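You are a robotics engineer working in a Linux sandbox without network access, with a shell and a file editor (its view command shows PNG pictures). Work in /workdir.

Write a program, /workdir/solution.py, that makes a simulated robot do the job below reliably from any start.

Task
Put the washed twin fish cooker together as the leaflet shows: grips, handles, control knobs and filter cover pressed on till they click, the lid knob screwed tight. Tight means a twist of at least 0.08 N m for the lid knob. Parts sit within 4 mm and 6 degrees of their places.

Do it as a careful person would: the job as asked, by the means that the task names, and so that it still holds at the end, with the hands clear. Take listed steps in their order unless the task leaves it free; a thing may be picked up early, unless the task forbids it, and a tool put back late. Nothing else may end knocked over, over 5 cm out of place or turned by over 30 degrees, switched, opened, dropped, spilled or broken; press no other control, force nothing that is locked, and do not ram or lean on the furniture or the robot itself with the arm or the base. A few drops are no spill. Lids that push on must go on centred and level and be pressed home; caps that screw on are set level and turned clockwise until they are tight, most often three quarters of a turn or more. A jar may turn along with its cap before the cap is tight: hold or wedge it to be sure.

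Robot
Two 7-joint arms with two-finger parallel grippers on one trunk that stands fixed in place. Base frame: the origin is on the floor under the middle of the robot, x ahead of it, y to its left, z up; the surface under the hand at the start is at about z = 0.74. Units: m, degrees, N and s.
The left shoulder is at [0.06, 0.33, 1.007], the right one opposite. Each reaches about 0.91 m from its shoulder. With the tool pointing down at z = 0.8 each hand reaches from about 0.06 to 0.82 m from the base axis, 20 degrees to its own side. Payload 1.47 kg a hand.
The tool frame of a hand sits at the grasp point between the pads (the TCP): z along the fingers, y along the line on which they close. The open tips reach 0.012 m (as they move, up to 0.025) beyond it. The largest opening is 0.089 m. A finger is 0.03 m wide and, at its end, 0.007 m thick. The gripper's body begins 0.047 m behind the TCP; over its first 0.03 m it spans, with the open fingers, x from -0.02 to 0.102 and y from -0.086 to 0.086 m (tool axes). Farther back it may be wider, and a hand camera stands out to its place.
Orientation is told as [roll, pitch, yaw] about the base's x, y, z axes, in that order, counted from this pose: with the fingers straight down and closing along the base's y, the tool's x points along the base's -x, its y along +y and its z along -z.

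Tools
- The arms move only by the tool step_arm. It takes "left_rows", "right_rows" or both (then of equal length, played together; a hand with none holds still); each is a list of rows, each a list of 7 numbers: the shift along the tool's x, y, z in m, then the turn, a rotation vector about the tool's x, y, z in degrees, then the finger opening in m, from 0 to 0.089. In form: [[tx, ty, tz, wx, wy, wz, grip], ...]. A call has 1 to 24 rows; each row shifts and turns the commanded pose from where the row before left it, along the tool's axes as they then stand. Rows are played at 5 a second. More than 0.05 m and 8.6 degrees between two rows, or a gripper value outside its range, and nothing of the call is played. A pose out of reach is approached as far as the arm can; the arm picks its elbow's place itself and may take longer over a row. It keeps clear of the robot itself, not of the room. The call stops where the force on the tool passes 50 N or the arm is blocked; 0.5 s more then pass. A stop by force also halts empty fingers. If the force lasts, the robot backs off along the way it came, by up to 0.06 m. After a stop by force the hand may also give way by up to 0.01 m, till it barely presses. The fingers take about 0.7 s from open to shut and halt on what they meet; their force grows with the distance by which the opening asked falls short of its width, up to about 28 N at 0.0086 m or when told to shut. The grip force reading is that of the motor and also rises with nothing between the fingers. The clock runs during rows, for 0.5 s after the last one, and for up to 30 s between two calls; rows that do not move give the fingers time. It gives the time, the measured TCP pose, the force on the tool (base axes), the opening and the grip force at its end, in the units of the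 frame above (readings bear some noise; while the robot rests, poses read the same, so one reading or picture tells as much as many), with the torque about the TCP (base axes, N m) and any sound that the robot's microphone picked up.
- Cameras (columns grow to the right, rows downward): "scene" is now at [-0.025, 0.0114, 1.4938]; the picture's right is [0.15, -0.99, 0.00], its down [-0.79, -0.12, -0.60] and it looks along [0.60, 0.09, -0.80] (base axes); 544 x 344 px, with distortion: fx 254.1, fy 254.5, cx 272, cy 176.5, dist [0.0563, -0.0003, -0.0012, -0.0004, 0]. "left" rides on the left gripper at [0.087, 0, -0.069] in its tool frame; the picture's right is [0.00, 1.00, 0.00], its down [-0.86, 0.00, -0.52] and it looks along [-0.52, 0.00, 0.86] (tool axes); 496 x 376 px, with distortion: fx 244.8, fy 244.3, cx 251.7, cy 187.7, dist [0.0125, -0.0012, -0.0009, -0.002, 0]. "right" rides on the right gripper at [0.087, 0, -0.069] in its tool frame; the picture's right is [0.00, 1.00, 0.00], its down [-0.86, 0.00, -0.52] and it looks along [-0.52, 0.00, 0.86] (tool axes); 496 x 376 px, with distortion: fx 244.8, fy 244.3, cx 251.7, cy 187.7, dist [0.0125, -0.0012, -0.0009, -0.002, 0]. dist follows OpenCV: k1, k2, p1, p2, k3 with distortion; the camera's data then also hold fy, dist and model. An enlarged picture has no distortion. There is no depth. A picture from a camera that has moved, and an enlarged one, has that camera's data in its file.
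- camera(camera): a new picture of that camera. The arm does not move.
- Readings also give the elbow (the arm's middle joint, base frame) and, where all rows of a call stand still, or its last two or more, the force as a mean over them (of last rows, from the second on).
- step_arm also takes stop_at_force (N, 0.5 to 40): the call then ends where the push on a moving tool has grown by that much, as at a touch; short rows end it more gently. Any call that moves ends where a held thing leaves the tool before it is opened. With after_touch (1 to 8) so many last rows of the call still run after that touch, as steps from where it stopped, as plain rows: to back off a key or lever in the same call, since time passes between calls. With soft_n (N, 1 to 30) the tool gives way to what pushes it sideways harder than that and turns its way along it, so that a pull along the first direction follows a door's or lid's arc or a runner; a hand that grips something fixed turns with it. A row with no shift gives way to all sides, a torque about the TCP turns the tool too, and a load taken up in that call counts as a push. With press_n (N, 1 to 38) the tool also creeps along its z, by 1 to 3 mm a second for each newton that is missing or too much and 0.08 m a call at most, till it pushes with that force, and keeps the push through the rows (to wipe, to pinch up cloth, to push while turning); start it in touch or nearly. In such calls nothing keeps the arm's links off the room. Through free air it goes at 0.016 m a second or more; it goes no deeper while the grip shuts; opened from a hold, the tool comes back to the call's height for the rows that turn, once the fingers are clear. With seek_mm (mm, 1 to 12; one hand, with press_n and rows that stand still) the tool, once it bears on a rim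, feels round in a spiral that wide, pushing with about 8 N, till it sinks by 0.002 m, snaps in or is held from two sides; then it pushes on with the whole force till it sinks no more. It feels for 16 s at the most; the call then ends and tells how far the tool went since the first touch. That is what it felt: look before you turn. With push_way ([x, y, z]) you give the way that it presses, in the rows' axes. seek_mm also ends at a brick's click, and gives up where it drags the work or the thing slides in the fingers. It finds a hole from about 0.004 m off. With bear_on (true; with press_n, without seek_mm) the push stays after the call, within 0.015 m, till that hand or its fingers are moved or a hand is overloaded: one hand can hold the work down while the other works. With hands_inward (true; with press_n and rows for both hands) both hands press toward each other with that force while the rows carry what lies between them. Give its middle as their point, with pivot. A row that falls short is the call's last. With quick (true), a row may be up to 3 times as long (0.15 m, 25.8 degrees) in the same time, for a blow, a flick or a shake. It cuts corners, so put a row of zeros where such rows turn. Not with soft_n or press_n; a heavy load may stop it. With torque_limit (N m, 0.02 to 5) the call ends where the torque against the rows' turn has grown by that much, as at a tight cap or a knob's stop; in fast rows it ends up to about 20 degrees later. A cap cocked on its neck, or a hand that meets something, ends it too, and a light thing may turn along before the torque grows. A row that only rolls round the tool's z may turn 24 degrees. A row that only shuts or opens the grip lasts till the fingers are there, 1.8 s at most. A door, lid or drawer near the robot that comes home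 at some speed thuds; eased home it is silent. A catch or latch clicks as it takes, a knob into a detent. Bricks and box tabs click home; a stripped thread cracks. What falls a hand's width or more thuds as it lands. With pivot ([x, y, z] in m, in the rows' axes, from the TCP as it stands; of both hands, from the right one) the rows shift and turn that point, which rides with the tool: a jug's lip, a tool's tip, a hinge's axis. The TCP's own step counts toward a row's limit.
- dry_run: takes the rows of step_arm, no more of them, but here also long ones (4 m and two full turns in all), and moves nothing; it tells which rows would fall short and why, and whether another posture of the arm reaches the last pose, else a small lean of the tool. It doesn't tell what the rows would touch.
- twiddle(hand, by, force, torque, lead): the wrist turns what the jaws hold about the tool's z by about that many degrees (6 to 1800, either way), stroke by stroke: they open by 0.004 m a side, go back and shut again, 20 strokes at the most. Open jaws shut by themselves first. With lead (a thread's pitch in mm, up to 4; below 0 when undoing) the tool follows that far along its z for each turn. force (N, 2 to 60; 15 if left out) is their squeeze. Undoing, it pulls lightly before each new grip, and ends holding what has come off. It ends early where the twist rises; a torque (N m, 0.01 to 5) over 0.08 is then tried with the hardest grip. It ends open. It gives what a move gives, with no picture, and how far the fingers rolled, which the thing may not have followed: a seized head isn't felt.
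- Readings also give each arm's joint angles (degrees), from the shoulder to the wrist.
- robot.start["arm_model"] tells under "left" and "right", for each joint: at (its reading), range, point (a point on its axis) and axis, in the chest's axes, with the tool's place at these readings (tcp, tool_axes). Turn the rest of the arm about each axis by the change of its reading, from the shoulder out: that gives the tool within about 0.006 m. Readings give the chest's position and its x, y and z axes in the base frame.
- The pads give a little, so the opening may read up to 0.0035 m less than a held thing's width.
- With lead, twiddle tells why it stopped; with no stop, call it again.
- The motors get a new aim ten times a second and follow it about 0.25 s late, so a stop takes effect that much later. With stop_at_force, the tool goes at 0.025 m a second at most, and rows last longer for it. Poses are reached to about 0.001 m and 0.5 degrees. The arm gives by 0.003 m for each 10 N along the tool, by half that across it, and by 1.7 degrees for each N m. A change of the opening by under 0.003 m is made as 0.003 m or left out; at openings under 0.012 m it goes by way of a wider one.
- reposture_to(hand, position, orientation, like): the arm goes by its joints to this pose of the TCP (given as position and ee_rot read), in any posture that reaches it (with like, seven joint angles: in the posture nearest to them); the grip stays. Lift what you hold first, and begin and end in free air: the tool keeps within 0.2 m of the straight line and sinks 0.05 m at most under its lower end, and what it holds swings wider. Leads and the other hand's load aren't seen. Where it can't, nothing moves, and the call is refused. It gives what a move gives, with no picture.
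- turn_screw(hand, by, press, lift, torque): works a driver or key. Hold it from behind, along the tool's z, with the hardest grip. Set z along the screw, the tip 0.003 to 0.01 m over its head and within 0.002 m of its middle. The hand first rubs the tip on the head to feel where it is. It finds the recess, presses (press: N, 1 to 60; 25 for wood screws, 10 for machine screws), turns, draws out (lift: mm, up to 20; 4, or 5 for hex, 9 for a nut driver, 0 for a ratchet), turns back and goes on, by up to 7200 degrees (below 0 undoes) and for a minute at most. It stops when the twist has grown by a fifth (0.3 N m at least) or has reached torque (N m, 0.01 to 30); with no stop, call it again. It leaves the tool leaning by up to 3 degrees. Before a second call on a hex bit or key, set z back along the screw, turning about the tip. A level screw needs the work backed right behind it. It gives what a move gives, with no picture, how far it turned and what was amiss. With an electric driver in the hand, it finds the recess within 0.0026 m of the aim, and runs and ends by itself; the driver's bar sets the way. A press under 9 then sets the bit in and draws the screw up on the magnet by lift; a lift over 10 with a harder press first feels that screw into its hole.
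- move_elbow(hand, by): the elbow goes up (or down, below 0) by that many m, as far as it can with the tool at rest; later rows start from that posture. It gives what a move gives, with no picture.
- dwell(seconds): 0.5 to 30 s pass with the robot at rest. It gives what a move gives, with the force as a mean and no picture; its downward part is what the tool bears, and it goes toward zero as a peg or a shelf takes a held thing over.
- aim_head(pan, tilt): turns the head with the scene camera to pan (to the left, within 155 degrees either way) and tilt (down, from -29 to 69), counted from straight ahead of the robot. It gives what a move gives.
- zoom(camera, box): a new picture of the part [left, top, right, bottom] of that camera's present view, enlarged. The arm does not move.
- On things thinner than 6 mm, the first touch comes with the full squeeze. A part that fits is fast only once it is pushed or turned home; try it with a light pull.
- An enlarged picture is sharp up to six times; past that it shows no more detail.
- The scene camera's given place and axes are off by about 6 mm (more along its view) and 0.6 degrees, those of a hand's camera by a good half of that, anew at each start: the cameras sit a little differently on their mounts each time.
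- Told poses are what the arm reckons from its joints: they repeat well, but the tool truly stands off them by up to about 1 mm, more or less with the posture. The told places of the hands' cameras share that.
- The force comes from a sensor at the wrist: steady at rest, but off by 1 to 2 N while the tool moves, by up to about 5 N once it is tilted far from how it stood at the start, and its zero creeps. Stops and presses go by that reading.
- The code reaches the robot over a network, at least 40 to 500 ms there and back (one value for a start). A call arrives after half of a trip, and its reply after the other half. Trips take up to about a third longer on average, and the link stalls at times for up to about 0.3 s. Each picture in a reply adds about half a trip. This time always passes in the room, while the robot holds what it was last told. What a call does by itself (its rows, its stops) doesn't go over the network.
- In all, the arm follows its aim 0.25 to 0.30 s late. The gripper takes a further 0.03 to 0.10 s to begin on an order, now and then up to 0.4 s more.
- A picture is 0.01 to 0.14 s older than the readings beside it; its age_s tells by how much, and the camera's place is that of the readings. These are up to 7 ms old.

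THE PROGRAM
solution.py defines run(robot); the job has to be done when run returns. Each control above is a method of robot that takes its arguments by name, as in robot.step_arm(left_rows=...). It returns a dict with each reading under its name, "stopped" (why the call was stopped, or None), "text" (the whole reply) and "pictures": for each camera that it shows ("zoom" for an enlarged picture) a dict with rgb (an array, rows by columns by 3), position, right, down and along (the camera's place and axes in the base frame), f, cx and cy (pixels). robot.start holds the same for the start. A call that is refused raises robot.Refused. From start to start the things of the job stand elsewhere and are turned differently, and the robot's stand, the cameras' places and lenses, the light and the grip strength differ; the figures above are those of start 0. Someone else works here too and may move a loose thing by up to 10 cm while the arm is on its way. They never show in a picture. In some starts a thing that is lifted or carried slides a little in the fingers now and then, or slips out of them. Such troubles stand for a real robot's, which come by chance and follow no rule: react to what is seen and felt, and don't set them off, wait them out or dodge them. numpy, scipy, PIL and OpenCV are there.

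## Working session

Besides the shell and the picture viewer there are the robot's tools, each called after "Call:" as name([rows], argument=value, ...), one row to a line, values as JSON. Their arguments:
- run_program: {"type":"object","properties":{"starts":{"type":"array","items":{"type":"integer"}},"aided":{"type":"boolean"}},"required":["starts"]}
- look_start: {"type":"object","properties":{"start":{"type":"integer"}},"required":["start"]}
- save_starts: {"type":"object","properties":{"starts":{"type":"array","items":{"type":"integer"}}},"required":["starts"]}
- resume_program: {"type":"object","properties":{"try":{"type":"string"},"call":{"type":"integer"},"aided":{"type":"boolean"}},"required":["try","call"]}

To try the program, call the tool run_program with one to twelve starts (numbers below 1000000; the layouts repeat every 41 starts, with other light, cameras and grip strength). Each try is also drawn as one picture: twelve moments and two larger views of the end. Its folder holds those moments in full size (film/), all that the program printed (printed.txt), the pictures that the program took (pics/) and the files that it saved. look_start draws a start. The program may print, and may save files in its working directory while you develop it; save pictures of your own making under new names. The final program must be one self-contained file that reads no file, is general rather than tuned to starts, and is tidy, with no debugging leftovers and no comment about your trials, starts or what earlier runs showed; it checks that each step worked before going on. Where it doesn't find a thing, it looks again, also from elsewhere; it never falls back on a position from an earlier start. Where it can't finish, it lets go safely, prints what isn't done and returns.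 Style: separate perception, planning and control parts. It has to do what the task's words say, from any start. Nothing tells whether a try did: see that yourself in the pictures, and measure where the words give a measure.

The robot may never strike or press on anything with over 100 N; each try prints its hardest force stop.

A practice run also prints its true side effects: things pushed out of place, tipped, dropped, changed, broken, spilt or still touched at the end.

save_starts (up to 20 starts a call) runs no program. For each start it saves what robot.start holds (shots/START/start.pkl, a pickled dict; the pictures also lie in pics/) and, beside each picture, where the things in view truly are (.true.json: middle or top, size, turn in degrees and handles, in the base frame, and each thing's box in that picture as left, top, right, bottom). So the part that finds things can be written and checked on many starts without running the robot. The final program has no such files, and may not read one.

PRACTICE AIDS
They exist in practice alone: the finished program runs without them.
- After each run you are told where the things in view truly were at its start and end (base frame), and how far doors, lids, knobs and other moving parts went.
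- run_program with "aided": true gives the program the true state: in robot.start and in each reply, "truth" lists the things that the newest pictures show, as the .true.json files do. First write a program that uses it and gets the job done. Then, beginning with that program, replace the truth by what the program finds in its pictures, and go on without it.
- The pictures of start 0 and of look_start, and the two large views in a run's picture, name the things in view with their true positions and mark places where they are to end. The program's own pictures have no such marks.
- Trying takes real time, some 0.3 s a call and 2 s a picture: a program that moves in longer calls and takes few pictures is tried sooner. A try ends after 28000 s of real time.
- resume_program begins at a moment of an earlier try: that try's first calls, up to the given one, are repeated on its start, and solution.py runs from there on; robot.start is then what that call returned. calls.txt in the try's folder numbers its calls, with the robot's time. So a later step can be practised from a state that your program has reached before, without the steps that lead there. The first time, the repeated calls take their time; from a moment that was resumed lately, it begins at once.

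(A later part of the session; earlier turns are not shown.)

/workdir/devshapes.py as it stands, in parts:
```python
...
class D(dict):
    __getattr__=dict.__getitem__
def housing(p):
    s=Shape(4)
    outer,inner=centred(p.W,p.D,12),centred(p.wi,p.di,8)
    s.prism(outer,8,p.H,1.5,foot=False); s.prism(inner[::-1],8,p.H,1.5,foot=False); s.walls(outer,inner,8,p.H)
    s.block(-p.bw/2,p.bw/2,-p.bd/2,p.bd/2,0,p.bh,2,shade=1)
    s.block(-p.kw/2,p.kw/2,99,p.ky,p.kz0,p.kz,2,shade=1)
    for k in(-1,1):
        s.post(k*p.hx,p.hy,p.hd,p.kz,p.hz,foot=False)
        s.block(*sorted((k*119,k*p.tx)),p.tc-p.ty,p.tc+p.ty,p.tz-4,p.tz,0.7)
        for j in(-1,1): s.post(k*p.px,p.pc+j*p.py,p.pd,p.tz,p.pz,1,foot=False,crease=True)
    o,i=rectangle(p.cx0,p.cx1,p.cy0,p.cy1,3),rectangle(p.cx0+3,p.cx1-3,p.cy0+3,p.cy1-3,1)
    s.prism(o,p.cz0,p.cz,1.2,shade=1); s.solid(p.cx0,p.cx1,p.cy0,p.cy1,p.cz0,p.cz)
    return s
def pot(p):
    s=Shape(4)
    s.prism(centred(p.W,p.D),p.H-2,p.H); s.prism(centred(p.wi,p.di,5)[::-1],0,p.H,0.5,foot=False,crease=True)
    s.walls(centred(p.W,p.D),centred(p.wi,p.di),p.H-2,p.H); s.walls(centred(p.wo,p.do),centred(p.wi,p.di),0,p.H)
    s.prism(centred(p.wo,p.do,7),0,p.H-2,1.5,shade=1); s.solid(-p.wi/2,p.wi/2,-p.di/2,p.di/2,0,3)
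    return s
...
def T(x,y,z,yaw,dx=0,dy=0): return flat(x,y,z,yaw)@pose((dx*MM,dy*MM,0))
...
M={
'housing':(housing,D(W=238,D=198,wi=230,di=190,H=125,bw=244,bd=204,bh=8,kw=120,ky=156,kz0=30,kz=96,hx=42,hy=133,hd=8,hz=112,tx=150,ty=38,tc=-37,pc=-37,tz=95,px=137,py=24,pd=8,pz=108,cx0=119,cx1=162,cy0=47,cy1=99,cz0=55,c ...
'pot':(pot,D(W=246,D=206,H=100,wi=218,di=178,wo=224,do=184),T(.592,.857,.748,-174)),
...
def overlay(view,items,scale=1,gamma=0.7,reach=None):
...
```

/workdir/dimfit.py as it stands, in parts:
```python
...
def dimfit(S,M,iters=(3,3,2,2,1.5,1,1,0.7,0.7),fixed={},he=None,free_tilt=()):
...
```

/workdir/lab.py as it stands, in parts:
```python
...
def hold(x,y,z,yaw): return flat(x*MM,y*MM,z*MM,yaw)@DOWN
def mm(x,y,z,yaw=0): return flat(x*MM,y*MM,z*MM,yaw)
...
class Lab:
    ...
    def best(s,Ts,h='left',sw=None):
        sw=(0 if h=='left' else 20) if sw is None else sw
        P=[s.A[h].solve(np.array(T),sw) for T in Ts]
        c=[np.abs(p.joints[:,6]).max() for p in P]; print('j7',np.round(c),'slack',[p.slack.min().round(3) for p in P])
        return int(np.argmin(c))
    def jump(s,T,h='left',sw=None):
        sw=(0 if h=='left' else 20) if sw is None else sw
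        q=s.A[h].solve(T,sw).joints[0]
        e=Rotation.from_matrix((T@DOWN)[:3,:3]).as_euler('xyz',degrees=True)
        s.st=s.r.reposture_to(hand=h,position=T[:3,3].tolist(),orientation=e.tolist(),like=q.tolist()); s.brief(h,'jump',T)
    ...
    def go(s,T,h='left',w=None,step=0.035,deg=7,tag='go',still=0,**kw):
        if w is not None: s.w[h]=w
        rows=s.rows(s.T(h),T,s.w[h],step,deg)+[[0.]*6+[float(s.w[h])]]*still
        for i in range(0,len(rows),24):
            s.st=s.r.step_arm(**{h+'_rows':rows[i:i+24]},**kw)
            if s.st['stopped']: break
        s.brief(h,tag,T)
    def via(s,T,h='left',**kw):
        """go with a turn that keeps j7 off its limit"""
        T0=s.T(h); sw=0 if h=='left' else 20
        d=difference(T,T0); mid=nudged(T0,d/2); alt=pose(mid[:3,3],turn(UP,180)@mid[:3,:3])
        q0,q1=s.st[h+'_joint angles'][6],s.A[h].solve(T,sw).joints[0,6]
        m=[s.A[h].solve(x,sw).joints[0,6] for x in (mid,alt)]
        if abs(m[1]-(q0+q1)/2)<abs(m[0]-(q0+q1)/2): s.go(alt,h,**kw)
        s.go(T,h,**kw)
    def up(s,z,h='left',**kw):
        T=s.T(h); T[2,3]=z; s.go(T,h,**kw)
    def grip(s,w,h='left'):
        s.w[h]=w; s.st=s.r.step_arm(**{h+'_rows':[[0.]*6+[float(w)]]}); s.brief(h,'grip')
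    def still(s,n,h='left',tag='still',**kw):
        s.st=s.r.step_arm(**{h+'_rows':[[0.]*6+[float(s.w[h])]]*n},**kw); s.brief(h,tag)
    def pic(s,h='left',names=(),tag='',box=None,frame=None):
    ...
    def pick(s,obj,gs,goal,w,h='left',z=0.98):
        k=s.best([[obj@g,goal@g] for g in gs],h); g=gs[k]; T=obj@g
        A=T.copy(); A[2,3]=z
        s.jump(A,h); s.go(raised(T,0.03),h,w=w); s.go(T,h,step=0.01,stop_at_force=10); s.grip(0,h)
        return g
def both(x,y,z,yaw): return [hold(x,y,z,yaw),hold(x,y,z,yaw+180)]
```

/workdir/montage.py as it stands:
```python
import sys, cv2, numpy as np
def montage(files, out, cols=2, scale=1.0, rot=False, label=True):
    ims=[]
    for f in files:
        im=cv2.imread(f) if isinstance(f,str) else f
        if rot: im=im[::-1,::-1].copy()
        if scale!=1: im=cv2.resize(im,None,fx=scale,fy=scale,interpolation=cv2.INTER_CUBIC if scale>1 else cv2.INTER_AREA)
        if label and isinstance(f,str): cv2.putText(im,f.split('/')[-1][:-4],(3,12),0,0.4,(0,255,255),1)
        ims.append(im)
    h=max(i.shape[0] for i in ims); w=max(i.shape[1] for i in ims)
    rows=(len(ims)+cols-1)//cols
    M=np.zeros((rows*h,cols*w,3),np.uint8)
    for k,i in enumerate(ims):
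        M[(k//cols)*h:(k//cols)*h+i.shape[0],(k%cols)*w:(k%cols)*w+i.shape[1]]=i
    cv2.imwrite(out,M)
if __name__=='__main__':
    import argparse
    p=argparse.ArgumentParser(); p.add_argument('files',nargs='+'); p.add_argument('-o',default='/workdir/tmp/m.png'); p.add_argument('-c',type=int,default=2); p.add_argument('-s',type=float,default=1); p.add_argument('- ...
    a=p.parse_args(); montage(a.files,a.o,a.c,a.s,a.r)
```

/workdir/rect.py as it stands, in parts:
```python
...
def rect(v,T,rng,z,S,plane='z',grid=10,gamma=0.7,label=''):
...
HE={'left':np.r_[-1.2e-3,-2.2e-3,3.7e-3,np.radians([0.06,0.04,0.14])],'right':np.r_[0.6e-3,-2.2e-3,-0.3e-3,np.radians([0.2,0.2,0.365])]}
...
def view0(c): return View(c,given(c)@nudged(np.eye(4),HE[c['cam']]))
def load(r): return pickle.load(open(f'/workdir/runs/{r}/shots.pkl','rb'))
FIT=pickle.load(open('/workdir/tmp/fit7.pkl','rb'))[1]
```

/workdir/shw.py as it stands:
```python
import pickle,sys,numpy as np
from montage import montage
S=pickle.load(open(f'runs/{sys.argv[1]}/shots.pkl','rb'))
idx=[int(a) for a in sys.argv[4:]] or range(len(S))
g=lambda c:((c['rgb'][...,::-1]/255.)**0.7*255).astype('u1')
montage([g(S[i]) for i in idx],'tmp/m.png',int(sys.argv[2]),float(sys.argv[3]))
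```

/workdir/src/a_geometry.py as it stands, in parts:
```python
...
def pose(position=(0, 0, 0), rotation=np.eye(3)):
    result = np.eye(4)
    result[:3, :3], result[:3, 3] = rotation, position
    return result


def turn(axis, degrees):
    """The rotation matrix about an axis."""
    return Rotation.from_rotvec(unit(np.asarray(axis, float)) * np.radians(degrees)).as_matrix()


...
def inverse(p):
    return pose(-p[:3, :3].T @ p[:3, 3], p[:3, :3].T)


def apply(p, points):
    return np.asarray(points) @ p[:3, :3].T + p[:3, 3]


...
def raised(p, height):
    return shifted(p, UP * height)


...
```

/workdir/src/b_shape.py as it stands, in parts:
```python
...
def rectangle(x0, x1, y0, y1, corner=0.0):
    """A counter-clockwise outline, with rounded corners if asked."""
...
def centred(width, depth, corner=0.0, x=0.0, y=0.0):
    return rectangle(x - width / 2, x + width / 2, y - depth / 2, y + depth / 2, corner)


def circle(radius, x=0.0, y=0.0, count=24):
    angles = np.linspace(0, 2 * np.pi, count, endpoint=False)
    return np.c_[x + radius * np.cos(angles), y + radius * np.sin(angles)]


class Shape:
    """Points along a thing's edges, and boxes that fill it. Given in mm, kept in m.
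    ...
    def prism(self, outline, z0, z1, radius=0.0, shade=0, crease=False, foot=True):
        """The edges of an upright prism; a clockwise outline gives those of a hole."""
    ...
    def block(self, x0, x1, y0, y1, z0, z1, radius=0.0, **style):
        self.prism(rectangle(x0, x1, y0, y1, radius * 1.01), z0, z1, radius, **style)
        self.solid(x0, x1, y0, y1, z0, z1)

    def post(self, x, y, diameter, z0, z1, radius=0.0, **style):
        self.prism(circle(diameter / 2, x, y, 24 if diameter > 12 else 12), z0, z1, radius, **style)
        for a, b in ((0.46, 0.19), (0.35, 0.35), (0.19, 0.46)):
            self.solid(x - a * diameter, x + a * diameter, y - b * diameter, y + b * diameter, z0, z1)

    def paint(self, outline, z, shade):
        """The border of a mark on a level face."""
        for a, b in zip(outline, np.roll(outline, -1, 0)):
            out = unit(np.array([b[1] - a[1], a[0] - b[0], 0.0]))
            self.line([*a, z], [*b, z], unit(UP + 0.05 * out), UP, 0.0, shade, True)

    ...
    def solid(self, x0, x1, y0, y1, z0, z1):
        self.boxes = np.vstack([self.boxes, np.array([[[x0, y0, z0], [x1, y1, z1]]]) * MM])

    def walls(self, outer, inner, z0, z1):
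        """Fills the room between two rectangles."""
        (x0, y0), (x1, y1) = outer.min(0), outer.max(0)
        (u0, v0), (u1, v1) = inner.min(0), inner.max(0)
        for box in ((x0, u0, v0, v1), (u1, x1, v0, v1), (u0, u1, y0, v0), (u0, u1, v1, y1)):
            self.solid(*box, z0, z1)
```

Call:
run_program(starts=[0], aided=true)

```text
start 0: the program ran to its end; ended at 98 s after 57 calls; force stops 0; side effects: none; picture: runs/010_start0/film.png
truly, at the start (base frame, m): fish cooker housing middle [0.631, 0.26, 0.802], turned -82.0 degrees; enamel oil pot middle [0.592, 0.857, 0.798], turned -174.0 degrees; heater unit middle [0.524, 0.561, 0.817], turned -92.0 degrees; element guard middle [0.53, -0.365, 0.778], turned 173.0 degrees; small fry basket middle [0.358, 0.142, 0.787], turned 98.0 degrees; small fry basket middle [0.339, -0.268, 0.795], turned 0.0 degrees; drip cup middle [0.344, 0.645, 0.768], turned -45.0 degrees; fish cooker lid middle [0.536, -0.055, 0.763], turned 0.0 degrees; grease filter middle [0.74, -0.13, 0.752], turned 0.0 degrees; charcoal filter middle [0.74, -0.2, 0.752], turned 0.0 degrees; red heat knob middle [0.284, 0.913, 0.755], turned -131.0 degrees; white timer knob middle [0.327, 0.796, 0.756], turned 178.0 degrees; basket handle middle [0.713, -0.013, 0.757], turned 0.0 degrees; side grip middle [0.332, 0.593, 0.76], turned -92.0 degrees; basket handle middle [0.767, -0.013, 0.757], turned 0.0 degrees; side grip middle [0.342, 0.493, 0.76], turned -36.0 degrees
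truly, at the end (base frame, m): fish cooker housing middle [0.631, 0.26, 0.802], turned -82.0 degrees; enamel oil pot middle [0.592, 0.857, 0.798], turned -174.0 degrees; heater unit middle [0.524, 0.561, 0.817], turned -92.0 degrees; element guard middle [0.53, -0.365, 0.778], turned 173.0 degrees; small fry basket middle [0.358, 0.142, 0.787], turned 98.0 degrees; small fry basket middle [0.339, -0.268, 0.795], turned 0.0 degrees; drip cup middle [0.344, 0.645, 0.768], turned -45.0 degrees; fish cooker lid middle [0.536, -0.055, 0.763], turned 0.0 degrees; grease filter middle [0.74, -0.13, 0.752], turned 0.0 degrees; charcoal filter middle [0.74, -0.2, 0.752], turned 0.0 degrees; white timer knob middle [0.327, 0.796, 0.756], turned 178.0 degrees; basket handle middle [0.713, -0.013, 0.757], turned 0.0 degrees; side grip middle [0.332, 0.593, 0.76], turned -92.0 degrees; basket handle middle [0.767, -0.013, 0.757], turned 0.0 degrees; side grip middle [0.342, 0.493, 0.76], turned -36.0 degrees; filter cover middle [0.74, -0.278, 0.754], turned 0.0 degrees
729] F [-0.1, 0.0, 0.2] M [0.0, -0.01, -0.01] w 0.0887 0.0 err [ 0.6  0.3 -0.4] [-0.3 -0.1  0. ] []
21 go l [0.5583, 0.1235, 0.9736] F [0.2, -0.2, 0.1] M [0.04, 0.02, 0.0] w 0.0887 0.0 err [-0.1 -0.2  0.3] [ 0.1 -0.  -0.1] []
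25 go l [0.5799, 0.0861, 0.9731] F [-0.1, 0.0, 0.0] M [0.0, -0.01, 0.0] w 0.0887 0.1 err [-0.2 -0.1 -0.2] [-0.   0.1 -0.1] []
32 go l [0.5602, 0.4378, 0.9736] F [-0.4, -0.2, 0.4] M [0.02, -0.07, 0.0] w 0.0887 0.1 err [-2.4 -0.4  0.3] [0.2 0.1 0.5] []
36 go l [0.5256, 0.4165, 0.9732] F [-0.2, -0.3, 0.2] M [0.05, -0.02, -0.01] w 0.0887 0.1 err [ 0.5 -0.1 -0.1] [-0.2 -0.3 -0. ] []
40 go l [0.525, 0.3738, 0.9739] F [-0.1, -0.1, 0.1] M [0.01, -0.02, 0.0] w 0.0887 0.1 err [-0.1  0.6  0.6] [ 0.   0.  -0.4] []
44 go l [0.5629, 0.3514, 0.9726] F [-0.2, -0.3, 0.3] M [0.06, -0.03, -0.01] w 0.0887 0.1 err [ 0.3 -0.1 -0.7] [-0.1  0.1  0.4] []
49 go l [0.6471, 0.3371, 0.9762] F [-0.3, 0.0, 0.2] M [-0.01, -0.05, -0.01] w 0.0887 0.0 err [-0.7 -0.8  0.3] [ 0.3 -0.2  0.2] []
54 go l [0.7333, 0.3241, 0.9791] F [0.0, 0.2, 0.2] M [-0.03, -0.01, -0.01] w 0.0887 0.0 err [ 0.7 -0.2 -0.1] [ 0.   0.2 -0.2] []
58 go l [0.6944, 0.3036, 0.9792] F [-0.2, -0.4, 0.2] M [0.08, -0.03, -0.01] w 0.0887 0.1 err [-0.7  0.9 -0. ] [-0.3  0.2 -0.2] []
62 go l [0.6955, 0.2589, 0.9798] F [-0.4, -0.1, 0.1] M [0.02, -0.06, -0.02] w 0.0887 0.1 err [ 0.4 -0.4  0.6] [ 0.  0. -0.] []
66 go l [0.7327, 0.237, 0.9783] F [-0.1, -0.1, 0.1] M [0.01, -0.01, -0.01] w 0.0887 0.0 err [ 0.1 -0.6 -0.9] [ 0.   0.  -0.1] []
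71 go l [0.7233, 0.2047, 0.9684] F [0.0, -0.2, 0.0] M [0.05, 0.01, 0.0] w 0.0887 0.1 err [-0.6  1.   1.1] [0.2 0.  0.2] []
76 go l [0.7155, 0.1702, 0.9555] F [-0.1, 0.0, 0.2] M [0.0, -0.02, -0.01] w 0.0887 0.1 err [ 0.5 -0.2 -0.8] [ 0.1 -0.1 -0.1] []
80 go l [0.6716, 0.1702, 0.9568] F [0.4, -0.4, 0.2] M [0.06, 0.06, -0.01] w 0.0887 0.1 err [-0.1 -0.2  0.5] [-0.2 -0.1 -0.2] []
84 go l [0.6507, 0.1331, 0.9561] F [-0.1, -0.2, 0.3] M [0.02, -0.01, 0.0] w 0.0887 0.1 err [ 0.7  0.2 -0.2] [-0.3 -0.1 -0.1] []
88 go l [0.6715, 0.0948, 0.9558] F [0.0, -0.1, 0.2] M [0.02, -0.01, 0.0] w 0.0887 0.2 err [-0.2 -0.5 -0.5] [0.1 0.3 0.3] []
92 jump l [0.4995, 0.3997, 1.0998] F [-0.2, -0.1, 0.5] M [0.02, -0.03, 0.0] w 0.0887 0.1 err [-0.5 -0.3 -0.2] [-0.  -0.1 -0.3] []
96 jump r [0.6196, -0.1002, 0.9801] F [0.3, 1.0, -1.0] M [-0.04, -0.08, -0.19] w 0.0887 0.0 err [-0.4 -0.2  0.1] [-0.  -0.1  0. ] []
98 still r [0.6198, -0.1002, 0.9803] F [0.4, 0.5, -1.0] M [-0.02, -0.08, -0.12] w 0.0887 0.1  []
```

```bash
cd /workdir && python3 - <<'E'
from rect import *
S=load('010_start0'); H=FIT['housing']
ims=[]
for c in S:
    if c['box'] is None: continue
    v=view0(c)
    if c['tag']=='rtab': ims.append(cv2.rotate(rect(v,H,(110,160,-70,30),103,4.5),0))
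    if c['tag']=='ltab': ims.append(cv2.rotate(rect(v,H,(-160,-110,-70,30),103,4.5),0))
for c in S:
    if c['box'] is None: continue
    v=view0(c)
    if c['tag']=='bracket': ims.append(rect(v,H,(-65,65,95,160),115,450/130))
for c in S:
    if c['box'] is None: continue
    v=view0(c)
    if c['tag']=='holder': ims.append(cv2.rotate(rect(v,H,(115,170,15,125),80,450/110),0))
print([i.shape for i in ims])
montage([cv2.resize(i,(450,225)) for i in ims[:16]],'tmp/m.png',4)
E
```

```text
[(225, 450, 3), (225, 450, 3), (225, 450, 3), (225, 450, 3), (225, 450, 3), (225, 450, 3), (225, 450, 3), (225, 450, 3), (226, 451, 3), (226, 451, 3), (226, 451, 3), (226, 451, 3), (225, 450, 3), (225, 450, 3), (225, 450, 3), (225, 450, 3)]
```

View /workdir/tmp/m.png

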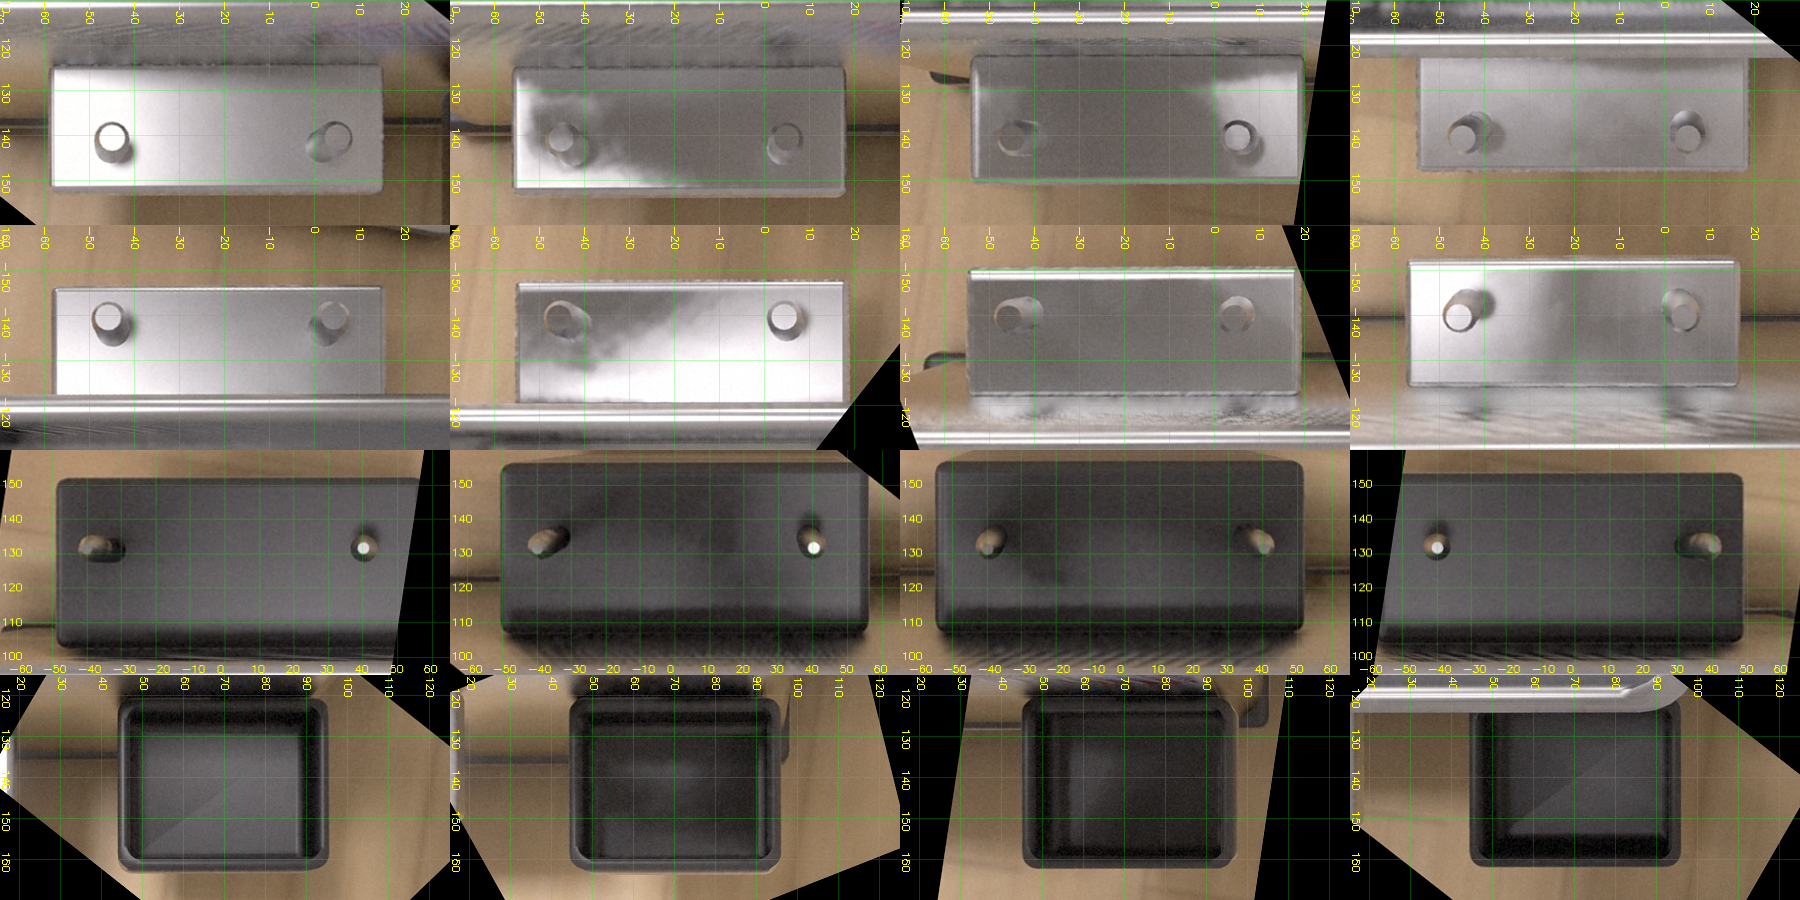

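```bash
cd /workdir && python3 - <<'E'
s=open('devshapes.py').read()
a=s.index('def housing(p):'); b=s.index('def pot(p):')
s=s[:a]+'''def housing(p):
    s=Shape(3)
    outer,inner=centred(p.W,p.D,12),centred(p.wi,p.di,8)
    s.prism(outer,8,p.H,1.5,foot=False); s.walls(outer,inner,8,p.H)
    s.block(-p.bw/2,p.bw/2,-p.bd/2,p.bd/2,p.bz,p.bh,2,shade=1)
    s.block(-p.kw/2,p.kw/2,99,p.ky,p.kz0,p.kz,2,shade=1)
    for k in(-1,1):
        s.post(k*p.hx,p.hy,p.hd,p.kz,p.hz-5,foot=False); s.paint(circle(1.8,k*p.hx,p.hy,6),p.hz,0)
        s.block(*sorted((k*119,k*p.tx)),p.tc-p.ty,p.tc+p.ty,p.tz-p.tt,p.tz,0.7)
        for j in(-1,1):
            s.post(k*p.px,p.pc+j*p.py,p.pd,p.tz,p.pz-1,0,foot=False)
            s.paint(circle(p.pd2/2,k*p.px,p.pc+j*p.py,12),p.pz,0)
    o=rectangle(p.cx0,p.cx1,p.cy0,p.cy1,4)
    s.prism(o,p.cz0,p.cz,1.2,shade=1); s.solid(p.cx0,p.cx1,p.cy0,p.cy1,p.cz0,p.cz-1)
    return s
'''+s[b:]
a=s.index("'housing':(housing"); b=s.index("T(.631,.26")
s=s[:a]+"'housing':(housing,D(W=238,D=198,wi=230,di=190,H=125,bw=244,bd=204,bz=0,bh=10,kw=120,ky=156,kz0=5,kz=95,hx=40,hy=132,hd=7,hz=115,tx=150,ty=40,tc=-20,pc=-20,tz=91,tt=5,px=140,py=25,pd=8,pd2=6,pz=103,cx0=120,cx1=162.5,cy0=44,cy1=96,cz0=61,cz=80),"+s[b:]
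open('devshapes.py','w').write(s)
E
cat > tmp/t2.py <<'E'
import sys; sys.path.insert(0,'/workdir')
from dimfit import *
from rect import load,HE
from montage import montage
S=[c for c in load('007_start0')+load('010_start0')[:-1]]
V,shapes,TT,P=dimfit(S,M,he=HE,iters=(2,2,1.5,1,1,0.7,0.7))
pickle.dump(([v.pose for v in V],TT,{n:dict(p) for n,p in P.items()}),open('tmp/fit7.pkl','wb'))
montage([overlay(V[i],[(shapes['housing'],TT['housing'])],1) for i in (7,9,84,85,92,99,100,103)],'tmp/m.png',4)
E
python3 tmp/t2.py | grep -A1 -E "housing|left|right"; python3 shw.py 010_start0 1 1 32; cp tmp/m.png tmp/m2.png; python3 tmp/t2.py >/dev/null
```

```text
housing pose [ 0.7 -0.1  0. ] [0.01 0.05 0.23] mad 0.26
     W=236.5,D=198.4,wi=230.0?,di=190.0?,H=125.0,bw=241.7,bd=202.7,bz=-1.1,bh=16.5,kw=118.8,ky=154.9,kz0=2.5,kz=94.1,hx=40.0,hy=131.4,hd=8.2,hz=115.2,tx=149.8,ty=39.1,tc=-20.3,pc=-20.8,tz=89.3,tt=1.3,px=140.1,py=25.0,pd=7.1,pd2=6.1,pz=102.9,cx0=119.5,cx1=162.2,cy0=43.9,cy1=95.5,cz0=62.2,cz=80.1
--
left [-1.22 -2.16  4.02] [0.088 0.041 0.136]
right [ 0.64 -2.54 -0.48] [0.168 0.189 0.367]
view sd [0.2  0.17 0.22] [0.029 0.03  0.04 ]
```

View /workdir/tmp/m2.png

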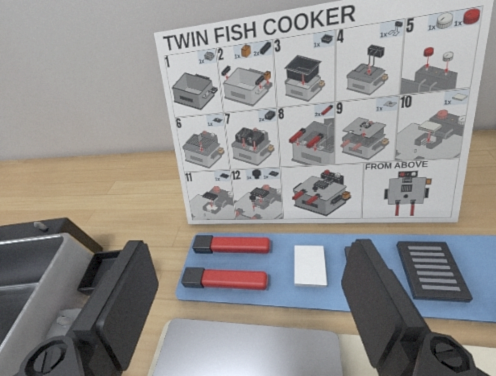

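```bash
cd /workdir
cat > solution.py <<'E'
import sys; sys.path.insert(0,'/workdir')
from lab import *
from devlib import view_pose, tool_R, zoom_box
def run(robot):
    L=Lab(robot); H=FIT['housing']
    L.jump(hold(550,-250,1100,-170),'right')
    L.jump(hold(360,330,1000,-90))
    goal=H@mm(140,-20,90)
    g=L.pick(FIT['grip'],both(0,0,20,0),goal,0.089)
    L.up(0.95)
    L.via(raised(goal@g,0.09)); L.go(raised(goal@g,0.02),still=2); L.go(raised(goal@g,0.016),still=2); L.pic(names=['grip'],frame=H)
    L.go(raised(goal@g,-0.01),step=0.003,stop_at_force=4); L.pic(names=['grip'],frame=H)
    for n in (6,10,14,18,22):
        L.still(5,press_n=n,tag=f'press {n}')
    L.pic(names=['grip'],frame=H)
    L.grip(0.089); L.up(0.98); L.pic(names=['grip'],frame=H)
    # pot
    goal=H@mm(0,0,27); P=FIT['pot']
    gs=both(0,-96,105,0)+both(0,96,105,0)
    opts=[(g,gl) for g in gs for gl in (goal,goal@mm(0,0,0,180))]
    opts=[(g,gl) for g,gl in opts if apply(inverse(H),(gl@g)[:3,3])[1]<0]
    k=L.best([[P@g,gl@g] for g,gl in opts]); g,goal=opts[k]
    L.pick(P,[g],goal,0.04)
    L.go(raised(L.T(),0.03),step=0.005,still=3); L.pic(names=['pot'])
    L.go(raised(L.T(),0.05),step=0.01,still=3); L.pic(names=['pot']); L.pic('scene',names=['pot'])
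    L.still(10); L.pic(names=['pot'])
E
```

```text
(no output)
```

Call:
run_program(starts=[0], aided=true)

```text
start 0: the program crashed; ended at 44 s after 23 calls; force stops 0; side effects: none; picture: runs/011_start0/film.png
truly, at the start (base frame, m): fish cooker housing middle [0.631, 0.26, 0.802], turned -82.0 degrees; enamel oil pot middle [0.592, 0.857, 0.798], turned -174.0 degrees; heater unit middle [0.524, 0.561, 0.817], turned -92.0 degrees; element guard middle [0.53, -0.365, 0.778], turned 173.0 degrees; small fry basket middle [0.358, 0.142, 0.787], turned 98.0 degrees; small fry basket middle [0.339, -0.268, 0.795], turned 0.0 degrees; drip cup middle [0.344, 0.645, 0.768], turned -45.0 degrees; fish cooker lid middle [0.536, -0.055, 0.763], turned 0.0 degrees; grease filter middle [0.74, -0.13, 0.752], turned 0.0 degrees; charcoal filter middle [0.74, -0.2, 0.752], turned 0.0 degrees; red heat knob middle [0.284, 0.913, 0.755], turned -131.0 degrees; white timer knob middle [0.327, 0.796, 0.756], turned 178.0 degrees; basket handle middle [0.713, -0.013, 0.757], turned 0.0 degrees; side grip middle [0.332, 0.593, 0.76], turned -92.0 degrees; basket handle middle [0.767, -0.013, 0.757], turned 0.0 degrees; side grip middle [0.342, 0.493, 0.76], turned -36.0 degrees
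truly, at the end (base frame, m): fish cooker housing middle [0.631, 0.259, 0.802], turned -81.0 degrees; heater unit middle [0.524, 0.561, 0.817], turned -92.0 degrees; element guard middle [0.53, -0.365, 0.778], turned 173.0 degrees; small fry basket middle [0.358, 0.142, 0.787], turned 98.0 degrees; small fry basket middle [0.339, -0.268, 0.795], turned 0.0 degrees; fish cooker lid middle [0.536, -0.055, 0.763], turned 0.0 degrees; grease filter middle [0.74, -0.13, 0.752], turned 0.0 degrees; charcoal filter middle [0.74, -0.2, 0.752], turned 0.0 degrees; red heat knob middle [0.284, 0.913, 0.755], turned -131.0 degrees; basket handle middle [0.713, -0.013, 0.757], turned 0.0 degrees; side grip middle [0.605, 0.119, 0.842], turned -81.0 degrees; basket handle middle [0.767, -0.013, 0.757], turned 0.0 degrees; side grip middle [0.342, 0.493, 0.76], turned -36.0 degrees; filter cover middle [0.74, -0.278, 0.754], turned 0.0 degrees; lid knob middle [0.689, -0.346, 0.762], turned 171.0 degrees; long cream board middle [0.475, -0.165, 0.744], turned -90.0 degrees
ool got"]
   TRUTH side grip [0.604, 0.12, 0.843] -82.0 tilt 0 [0.831, 0.856] in frame [141.1 -20.5 103. ] yaw -0
   TRUTH side grip [0.342, 0.493, 0.76] -36.0 tilt 0 [0.748, 0.772] in frame [-265.6 -226.4   19.7] yaw 46
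32 press 6 l [0.6046, 0.1207, 0.8511] F [-4.7, 1.8, 5.6] M [0.01, 0.03, -0.01] w 0.084 28.1  []
34 press 10 l [0.6047, 0.1206, 0.8509] F [-5.7, 2.8, 10.1] M [0.02, 0.08, -0.01] w 0.084 27.7  []
36 press 14 l [0.6044, 0.1208, 0.85] F [-8.5, 3.5, 12.6] M [0.15, 0.03, 0.05] w 0.084 28.1  ['heard: snap']
37 press 18 l [0.6051, 0.1204, 0.85] F [-9.4, 3.9, 17.1] M [0.14, 0.16, 0.1] w 0.084 28.2  []
39 press 22 l [0.6052, 0.1203, 0.8499] F [-11.7, 5.2, 22.3] M [0.13, 0.27, 0.09] w 0.084 27.8  []
   TRUTH side grip [0.605, 0.119, 0.842] -81.0 tilt 0 [0.83, 0.854] in frame [142.2 -19.7 102. ] yaw 1
   TRUTH side grip [0.342, 0.493, 0.76] -36.0 tilt 0 [0.748, 0.772] in frame [-265.6 -226.4   19.7] yaw 46
41 grip l [0.6052, 0.1203, 0.8499] F [0.0, -0.2, 0.3] M [0.04, 0.0, 0.0] w 0.0887 0.0  []
43 go l [0.6053, 0.1208, 0.9676] F [0.0, -0.5, 0.2] M [0.08, 0.01, 0.0] w 0.0887 0.0 err [  0.1   0.5 -12.4] [-0.1 -0.1 -0.5] []
   TRUTH side grip [0.605, 0.119, 0.842] -81.0 tilt 0 [0.83, 0.854] in frame [142.2 -19.7 102. ] yaw 1
   TRUTH side grip [0.342, 0.493, 0.76] -36.0 tilt 0 [0.748, 0.772] in frame [-265.6 -226.4   19.7] yaw 46
j7 [108. 136.  72. 148.] slack [np.float64(-0.093), np.float64(-0.093), np.float64(0.024), np.float64(0.024)]
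j7 [72.] slack [np.float64(0.024)]
Traceback (most recent call last):
  File "solution.py", line 23, in run
    L.pick(P,[g],goal,0.04)
    ~~~~~~^^^^^^^^^^^^^^^^^
  File "/workdir/lab.py", line 77, in pick
    s.jump(A,h); s.go(raised(T,0.03),h,w=w); s.go(T,h,step=0.01,stop_at_force=10); s.grip(0,h)
    ~~~~~~^^^^^
  File "/workdir/lab.py", line 31, in jump
    s.st=s.r.reposture_to(hand=h,position=T[:3,3].tolist(),orientation=e.tolist(),like=q.tolist()); s.brief(h,'jump',T)
         ~~~~~~~~~~~~~~~~^^^^^^^^^^^^^^^^^^^^^^^^^^^^^^^^^^^^^^^^^^^^^^^^^^^^^^^^^^^^^^^^^^^^^^^^^
Refused: it found no way there; nothing moved
```

```bash
cd /workdir && tail -8 runs/011_start0/calls.txt | cut -c1-250; grep -E "^(2|3)[0-9] " runs/011_start0/printed.txt | cut -c1-220 | head -8
cat > solution.py <<'E'
import sys; sys.path.insert(0,'/workdir')
from lab import *
from devlib import view_pose, tool_R, zoom_box
def run(robot):
    L=Lab(robot); H=FIT['housing']
    goal=H@mm(0,0,27); P=FIT['pot']
    gs=both(0,96,105,0)
    opts=[(g,gl) for g in gs for gl in (goal,goal@mm(0,0,0,180))]
    opts=[(g,gl) for g,gl in opts if apply(inverse(H),(gl@g)[:3,3])[1]<0]
    k=L.best([[P@g,gl@g] for g,gl in opts]); g,goal=opts[k]
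    L.pick(P,[g],goal,0.04,z=0.93)
    L.go(raised(L.T(),0.02),step=0.005,still=3); L.pic(names=['pot'])
    L.go(raised(L.T(),0.04),step=0.01,still=3); L.pic(names=['pot']); L.pic('scene',names=['pot'])
    L.still(10); L.pic(names=['pot'])
E
```

```text
15 34.0 s step_arm
16 35.7 s step_arm
17 37.4 s step_arm
18 39.1 s step_arm
19 39.3 s camera
20 41.3 s step_arm
21 43.2 s step_arm
22 43.4 s camera
20 go l [0.3308, 0.5936, 0.9498] F [-0.2, 0.3, 0.0] M [-0.04, -0.03, 0.0] w 0.084 27.8 err [-0.8 -1.  -0.2] [ 0.2 -0.2  0.1] []
25 go l [0.6054, 0.1213, 0.9395] F [-0.3, -0.1, -0.3] M [0.02, -0.05, 0.0] w 0.084 27.7 err [ 1.   0.2 -0.5] [ 0.2 -0.2  0.1] []
26 go l [0.6029, 0.1214, 0.8701] F [0.1, 0.0, -0.3] M [0.0, 0.02, -0.01] w 0.084 28.1 err [-1.5  0.3  0.1] [-0.2  0.2  0.1] []
28 go l [0.6049, 0.1211, 0.866] F [0.0, 0.0, -0.4] M [0.01, 0.01, -0.01] w 0.084 28.0 err [ 0.5 -0.   0. ] [0.2 0.2 0.1] []
30 go l [0.6042, 0.1207, 0.8513] F [-1.5, 0.5, 0.7] M [0.03, -0.02, 0.0] w 0.084 27.4 err [-0.2 -0.4 11.3] [ 0.1  0.1 -0. ] ["stopped in row 8 (left hand): the force on the tool changed by as much as was asked; the comma
32 press 6 l [0.6046, 0.1207, 0.8511] F [-4.7, 1.8, 5.6] M [0.01, 0.03, -0.01] w 0.084 28.1  []
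34 press 10 l [0.6047, 0.1206, 0.8509] F [-5.7, 2.8, 10.1] M [0.02, 0.08, -0.01] w 0.084 27.7  []
36 press 14 l [0.6044, 0.1208, 0.85] F [-8.5, 3.5, 12.6] M [0.15, 0.03, 0.05] w 0.084 28.1  ['heard: snap']
```

Call:
resume_program(try="011_start0", call=22, aided=true)

```text
start 0: the program ran to its end; ended at 63 s after 11 calls; force stops 0; side effects: twin pot is still touched; picture: runs/012_start0/film.png
truly, at the start (base frame, m): fish cooker housing middle [0.631, 0.26, 0.802], turned -82.0 degrees; enamel oil pot middle [0.592, 0.857, 0.798], turned -174.0 degrees; heater unit middle [0.524, 0.561, 0.817], turned -92.0 degrees; element guard middle [0.53, -0.365, 0.778], turned 173.0 degrees; small fry basket middle [0.358, 0.142, 0.787], turned 98.0 degrees; small fry basket middle [0.339, -0.268, 0.795], turned 0.0 degrees; drip cup middle [0.344, 0.645, 0.768], turned -45.0 degrees; fish cooker lid middle [0.536, -0.055, 0.763], turned 0.0 degrees; grease filter middle [0.74, -0.13, 0.752], turned 0.0 degrees; charcoal filter middle [0.74, -0.2, 0.752], turned 0.0 degrees; red heat knob middle [0.284, 0.913, 0.755], turned -131.0 degrees; white timer knob middle [0.327, 0.796, 0.756], turned 178.0 degrees; basket handle middle [0.713, -0.013, 0.757], turned 0.0 degrees; side grip middle [0.332, 0.593, 0.76], turned -92.0 degrees; basket handle middle [0.767, -0.013, 0.757], turned 0.0 degrees; side grip middle [0.342, 0.493, 0.76], turned -36.0 degrees
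truly, at the end (base frame, m): fish cooker housing middle [0.631, 0.259, 0.802], turned -81.0 degrees; enamel oil pot middle [0.592, 0.835, 0.827], turned -174.0 degrees; heater unit middle [0.524, 0.561, 0.817], turned -92.0 degrees; element guard middle [0.53, -0.365, 0.778], turned 173.0 degrees; small fry basket middle [0.358, 0.142, 0.787], turned 98.0 degrees; small fry basket middle [0.339, -0.268, 0.795], turned 0.0 degrees; fish cooker lid middle [0.536, -0.055, 0.763], turned 0.0 degrees; grease filter middle [0.74, -0.13, 0.752], turned 0.0 degrees; charcoal filter middle [0.74, -0.2, 0.752], turned 0.0 degrees; red heat knob middle [0.284, 0.913, 0.755], turned -131.0 degrees; basket handle middle [0.713, -0.013, 0.757], turned 0.0 degrees; side grip middle [0.605, 0.119, 0.842], turned -81.0 degrees; basket handle middle [0.767, -0.013, 0.757], turned 0.0 degrees; side grip middle [0.342, 0.493, 0.76], turned -36.0 degrees; filter cover middle [0.74, -0.278, 0.754], turned 0.0 degrees; lid knob middle [0.689, -0.346, 0.762], turned 171.0 degrees
j7 [ 72. 148.] slack [np.float64(0.024), np.float64(0.024)]
j7 [72.] slack [np.float64(0.024)]
48 jump l [0.6027, 0.7624, 0.9296] F [0.0, -0.2, 0.4] M [0.04, 0.0, -0.01] w 0.0887 0.1 err [ 0.1  0.  -0.4] [-0.1 -0.1 -0. ] []
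49 go l [0.6021, 0.7626, 0.8837] F [-0.3, -0.4, 0.0] M [0.06, -0.05, 0.0] w 0.04 0.1 err [-0.5  0.2  0.7] [ 0.3  0.1 -0. ] []
51 go l [0.6026, 0.7623, 0.8531] F [0.0, -0.3, -0.1] M [0.06, 0.0, 0.0] w 0.04 0.0 err [ 0.  -0.1  0.1] [-0.2  0.2 -0. ] []
52 grip l [0.6027, 0.7624, 0.8533] F [-0.6, -0.8, 0.4] M [0.29, 0.03, 0.03] w 0.0147 28.5  []
55 go l [0.6027, 0.7615, 0.8731] F [0.3, -0.1, -3.3] M [-0.13, 0.03, 0.01] w 0.0145 27.8 err [ 0.  -0.9 -0.2] [-0.2 -0.3 -0.1] []
   TRUTH enamel oil pot [0.592, 0.85, 0.806] -174.0 tilt 7 [0.741, 0.871] 
59 go l [0.6029, 0.7622, 0.9127] F [0.1, 0.5, -2.6] M [0.17, -0.18, 0.01] w 0.0145 27.7 err [ 0.2  0.7 -0.4] [ 0.3 -0.1  0.1] []
   TRUTH enamel oil pot [0.592, 0.835, 0.827] -174.0 tilt 20 [0.741, 0.912] 
   TRUTH enamel oil pot [0.592, 0.835, 0.827] -174.0 tilt 20 [0.741, 0.912] 
62 still l [0.6031, 0.7621, 0.9126] F [-0.1, 0.4, -2.1] M [0.18, -0.18, 0.0] w 0.0145 27.8  []
   TRUTH enamel oil pot [0.592, 0.835, 0.827] -174.0 tilt 20 [0.741, 0.912]
```

```bash
cd /workdir && python3 shw.py 012_start0 3 1 0 1 2
```

```text
(no output)
```

View /workdir/tmp/m.png

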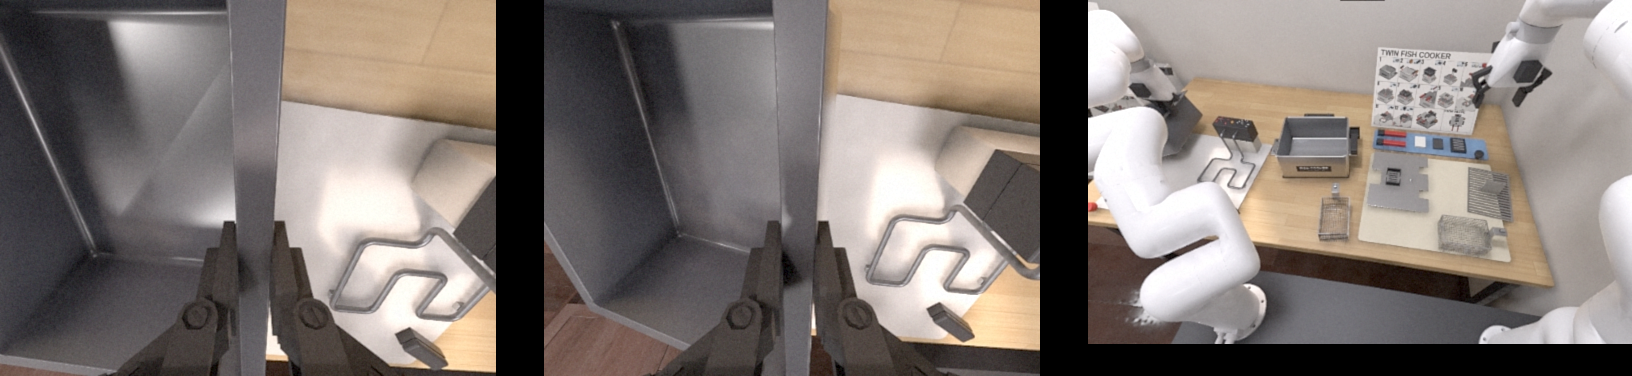

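```bash
cd /workdir
cat > solution.py <<'E'
import sys; sys.path.insert(0,'/workdir')
from lab import *
def about(p,axis,deg):
    R=turn(axis,deg); p=np.array(p)*MM; return pose(p-R@p,R)
def run(robot):
    L=Lab(robot); H=FIT['housing']@mm(0.5,0,0,0.2)
    goal=H@mm(0,0,27,180); P=FIT['pot']
    th=25
    g0=hold(0,95.75,98-28.4+25,0)
    g0=[g0,g0@mm(0,0,0,180)][0]
    g=about((0,103,98),(1,0,0),-th)@g0
    print(g.round(3))
    L.jump(raised(P@g@mm(0,0,-50),0.02)); L.go(P@g@mm(0,0,-40),w=0.04); L.go(P@g,step=0.01,stop_at_force=10); L.grip(0); L.pic(names=['pot'])
    L.go(raised(L.T(),0.02),step=0.005,still=3); L.pic(names=['pot'])
    L.go(raised(L.T(),0.14),step=0.02,still=3); L.pic(names=['pot'])
    L.via(raised(goal@g,0.14),step=0.025,deg=5,still=3); L.go(raised(goal@g,0.11),still=3); L.pic(names=['pot'],frame=H); L.pic('scene')
    L.go(raised(goal@g,0.036),step=0.005,stop_at_force=6); L.pic(names=['pot','hous'],frame=H)
    for a in (20,15,10,5,0):
        L.go(raised(goal@about((0,103,98),(1,0,0),-a)@g0,0.036),deg=2.5); L.pic(names=['pot','hous'],frame=H)
    L.go(raised(goal@g0,-0.005),step=0.004,stop_at_force=7); L.pic(names=['pot','hous'],frame=H)
    L.grip(0.035); L.up(0.95); L.pic(names=['pot','hous'],frame=H)
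E
```

```text
(no output)
```

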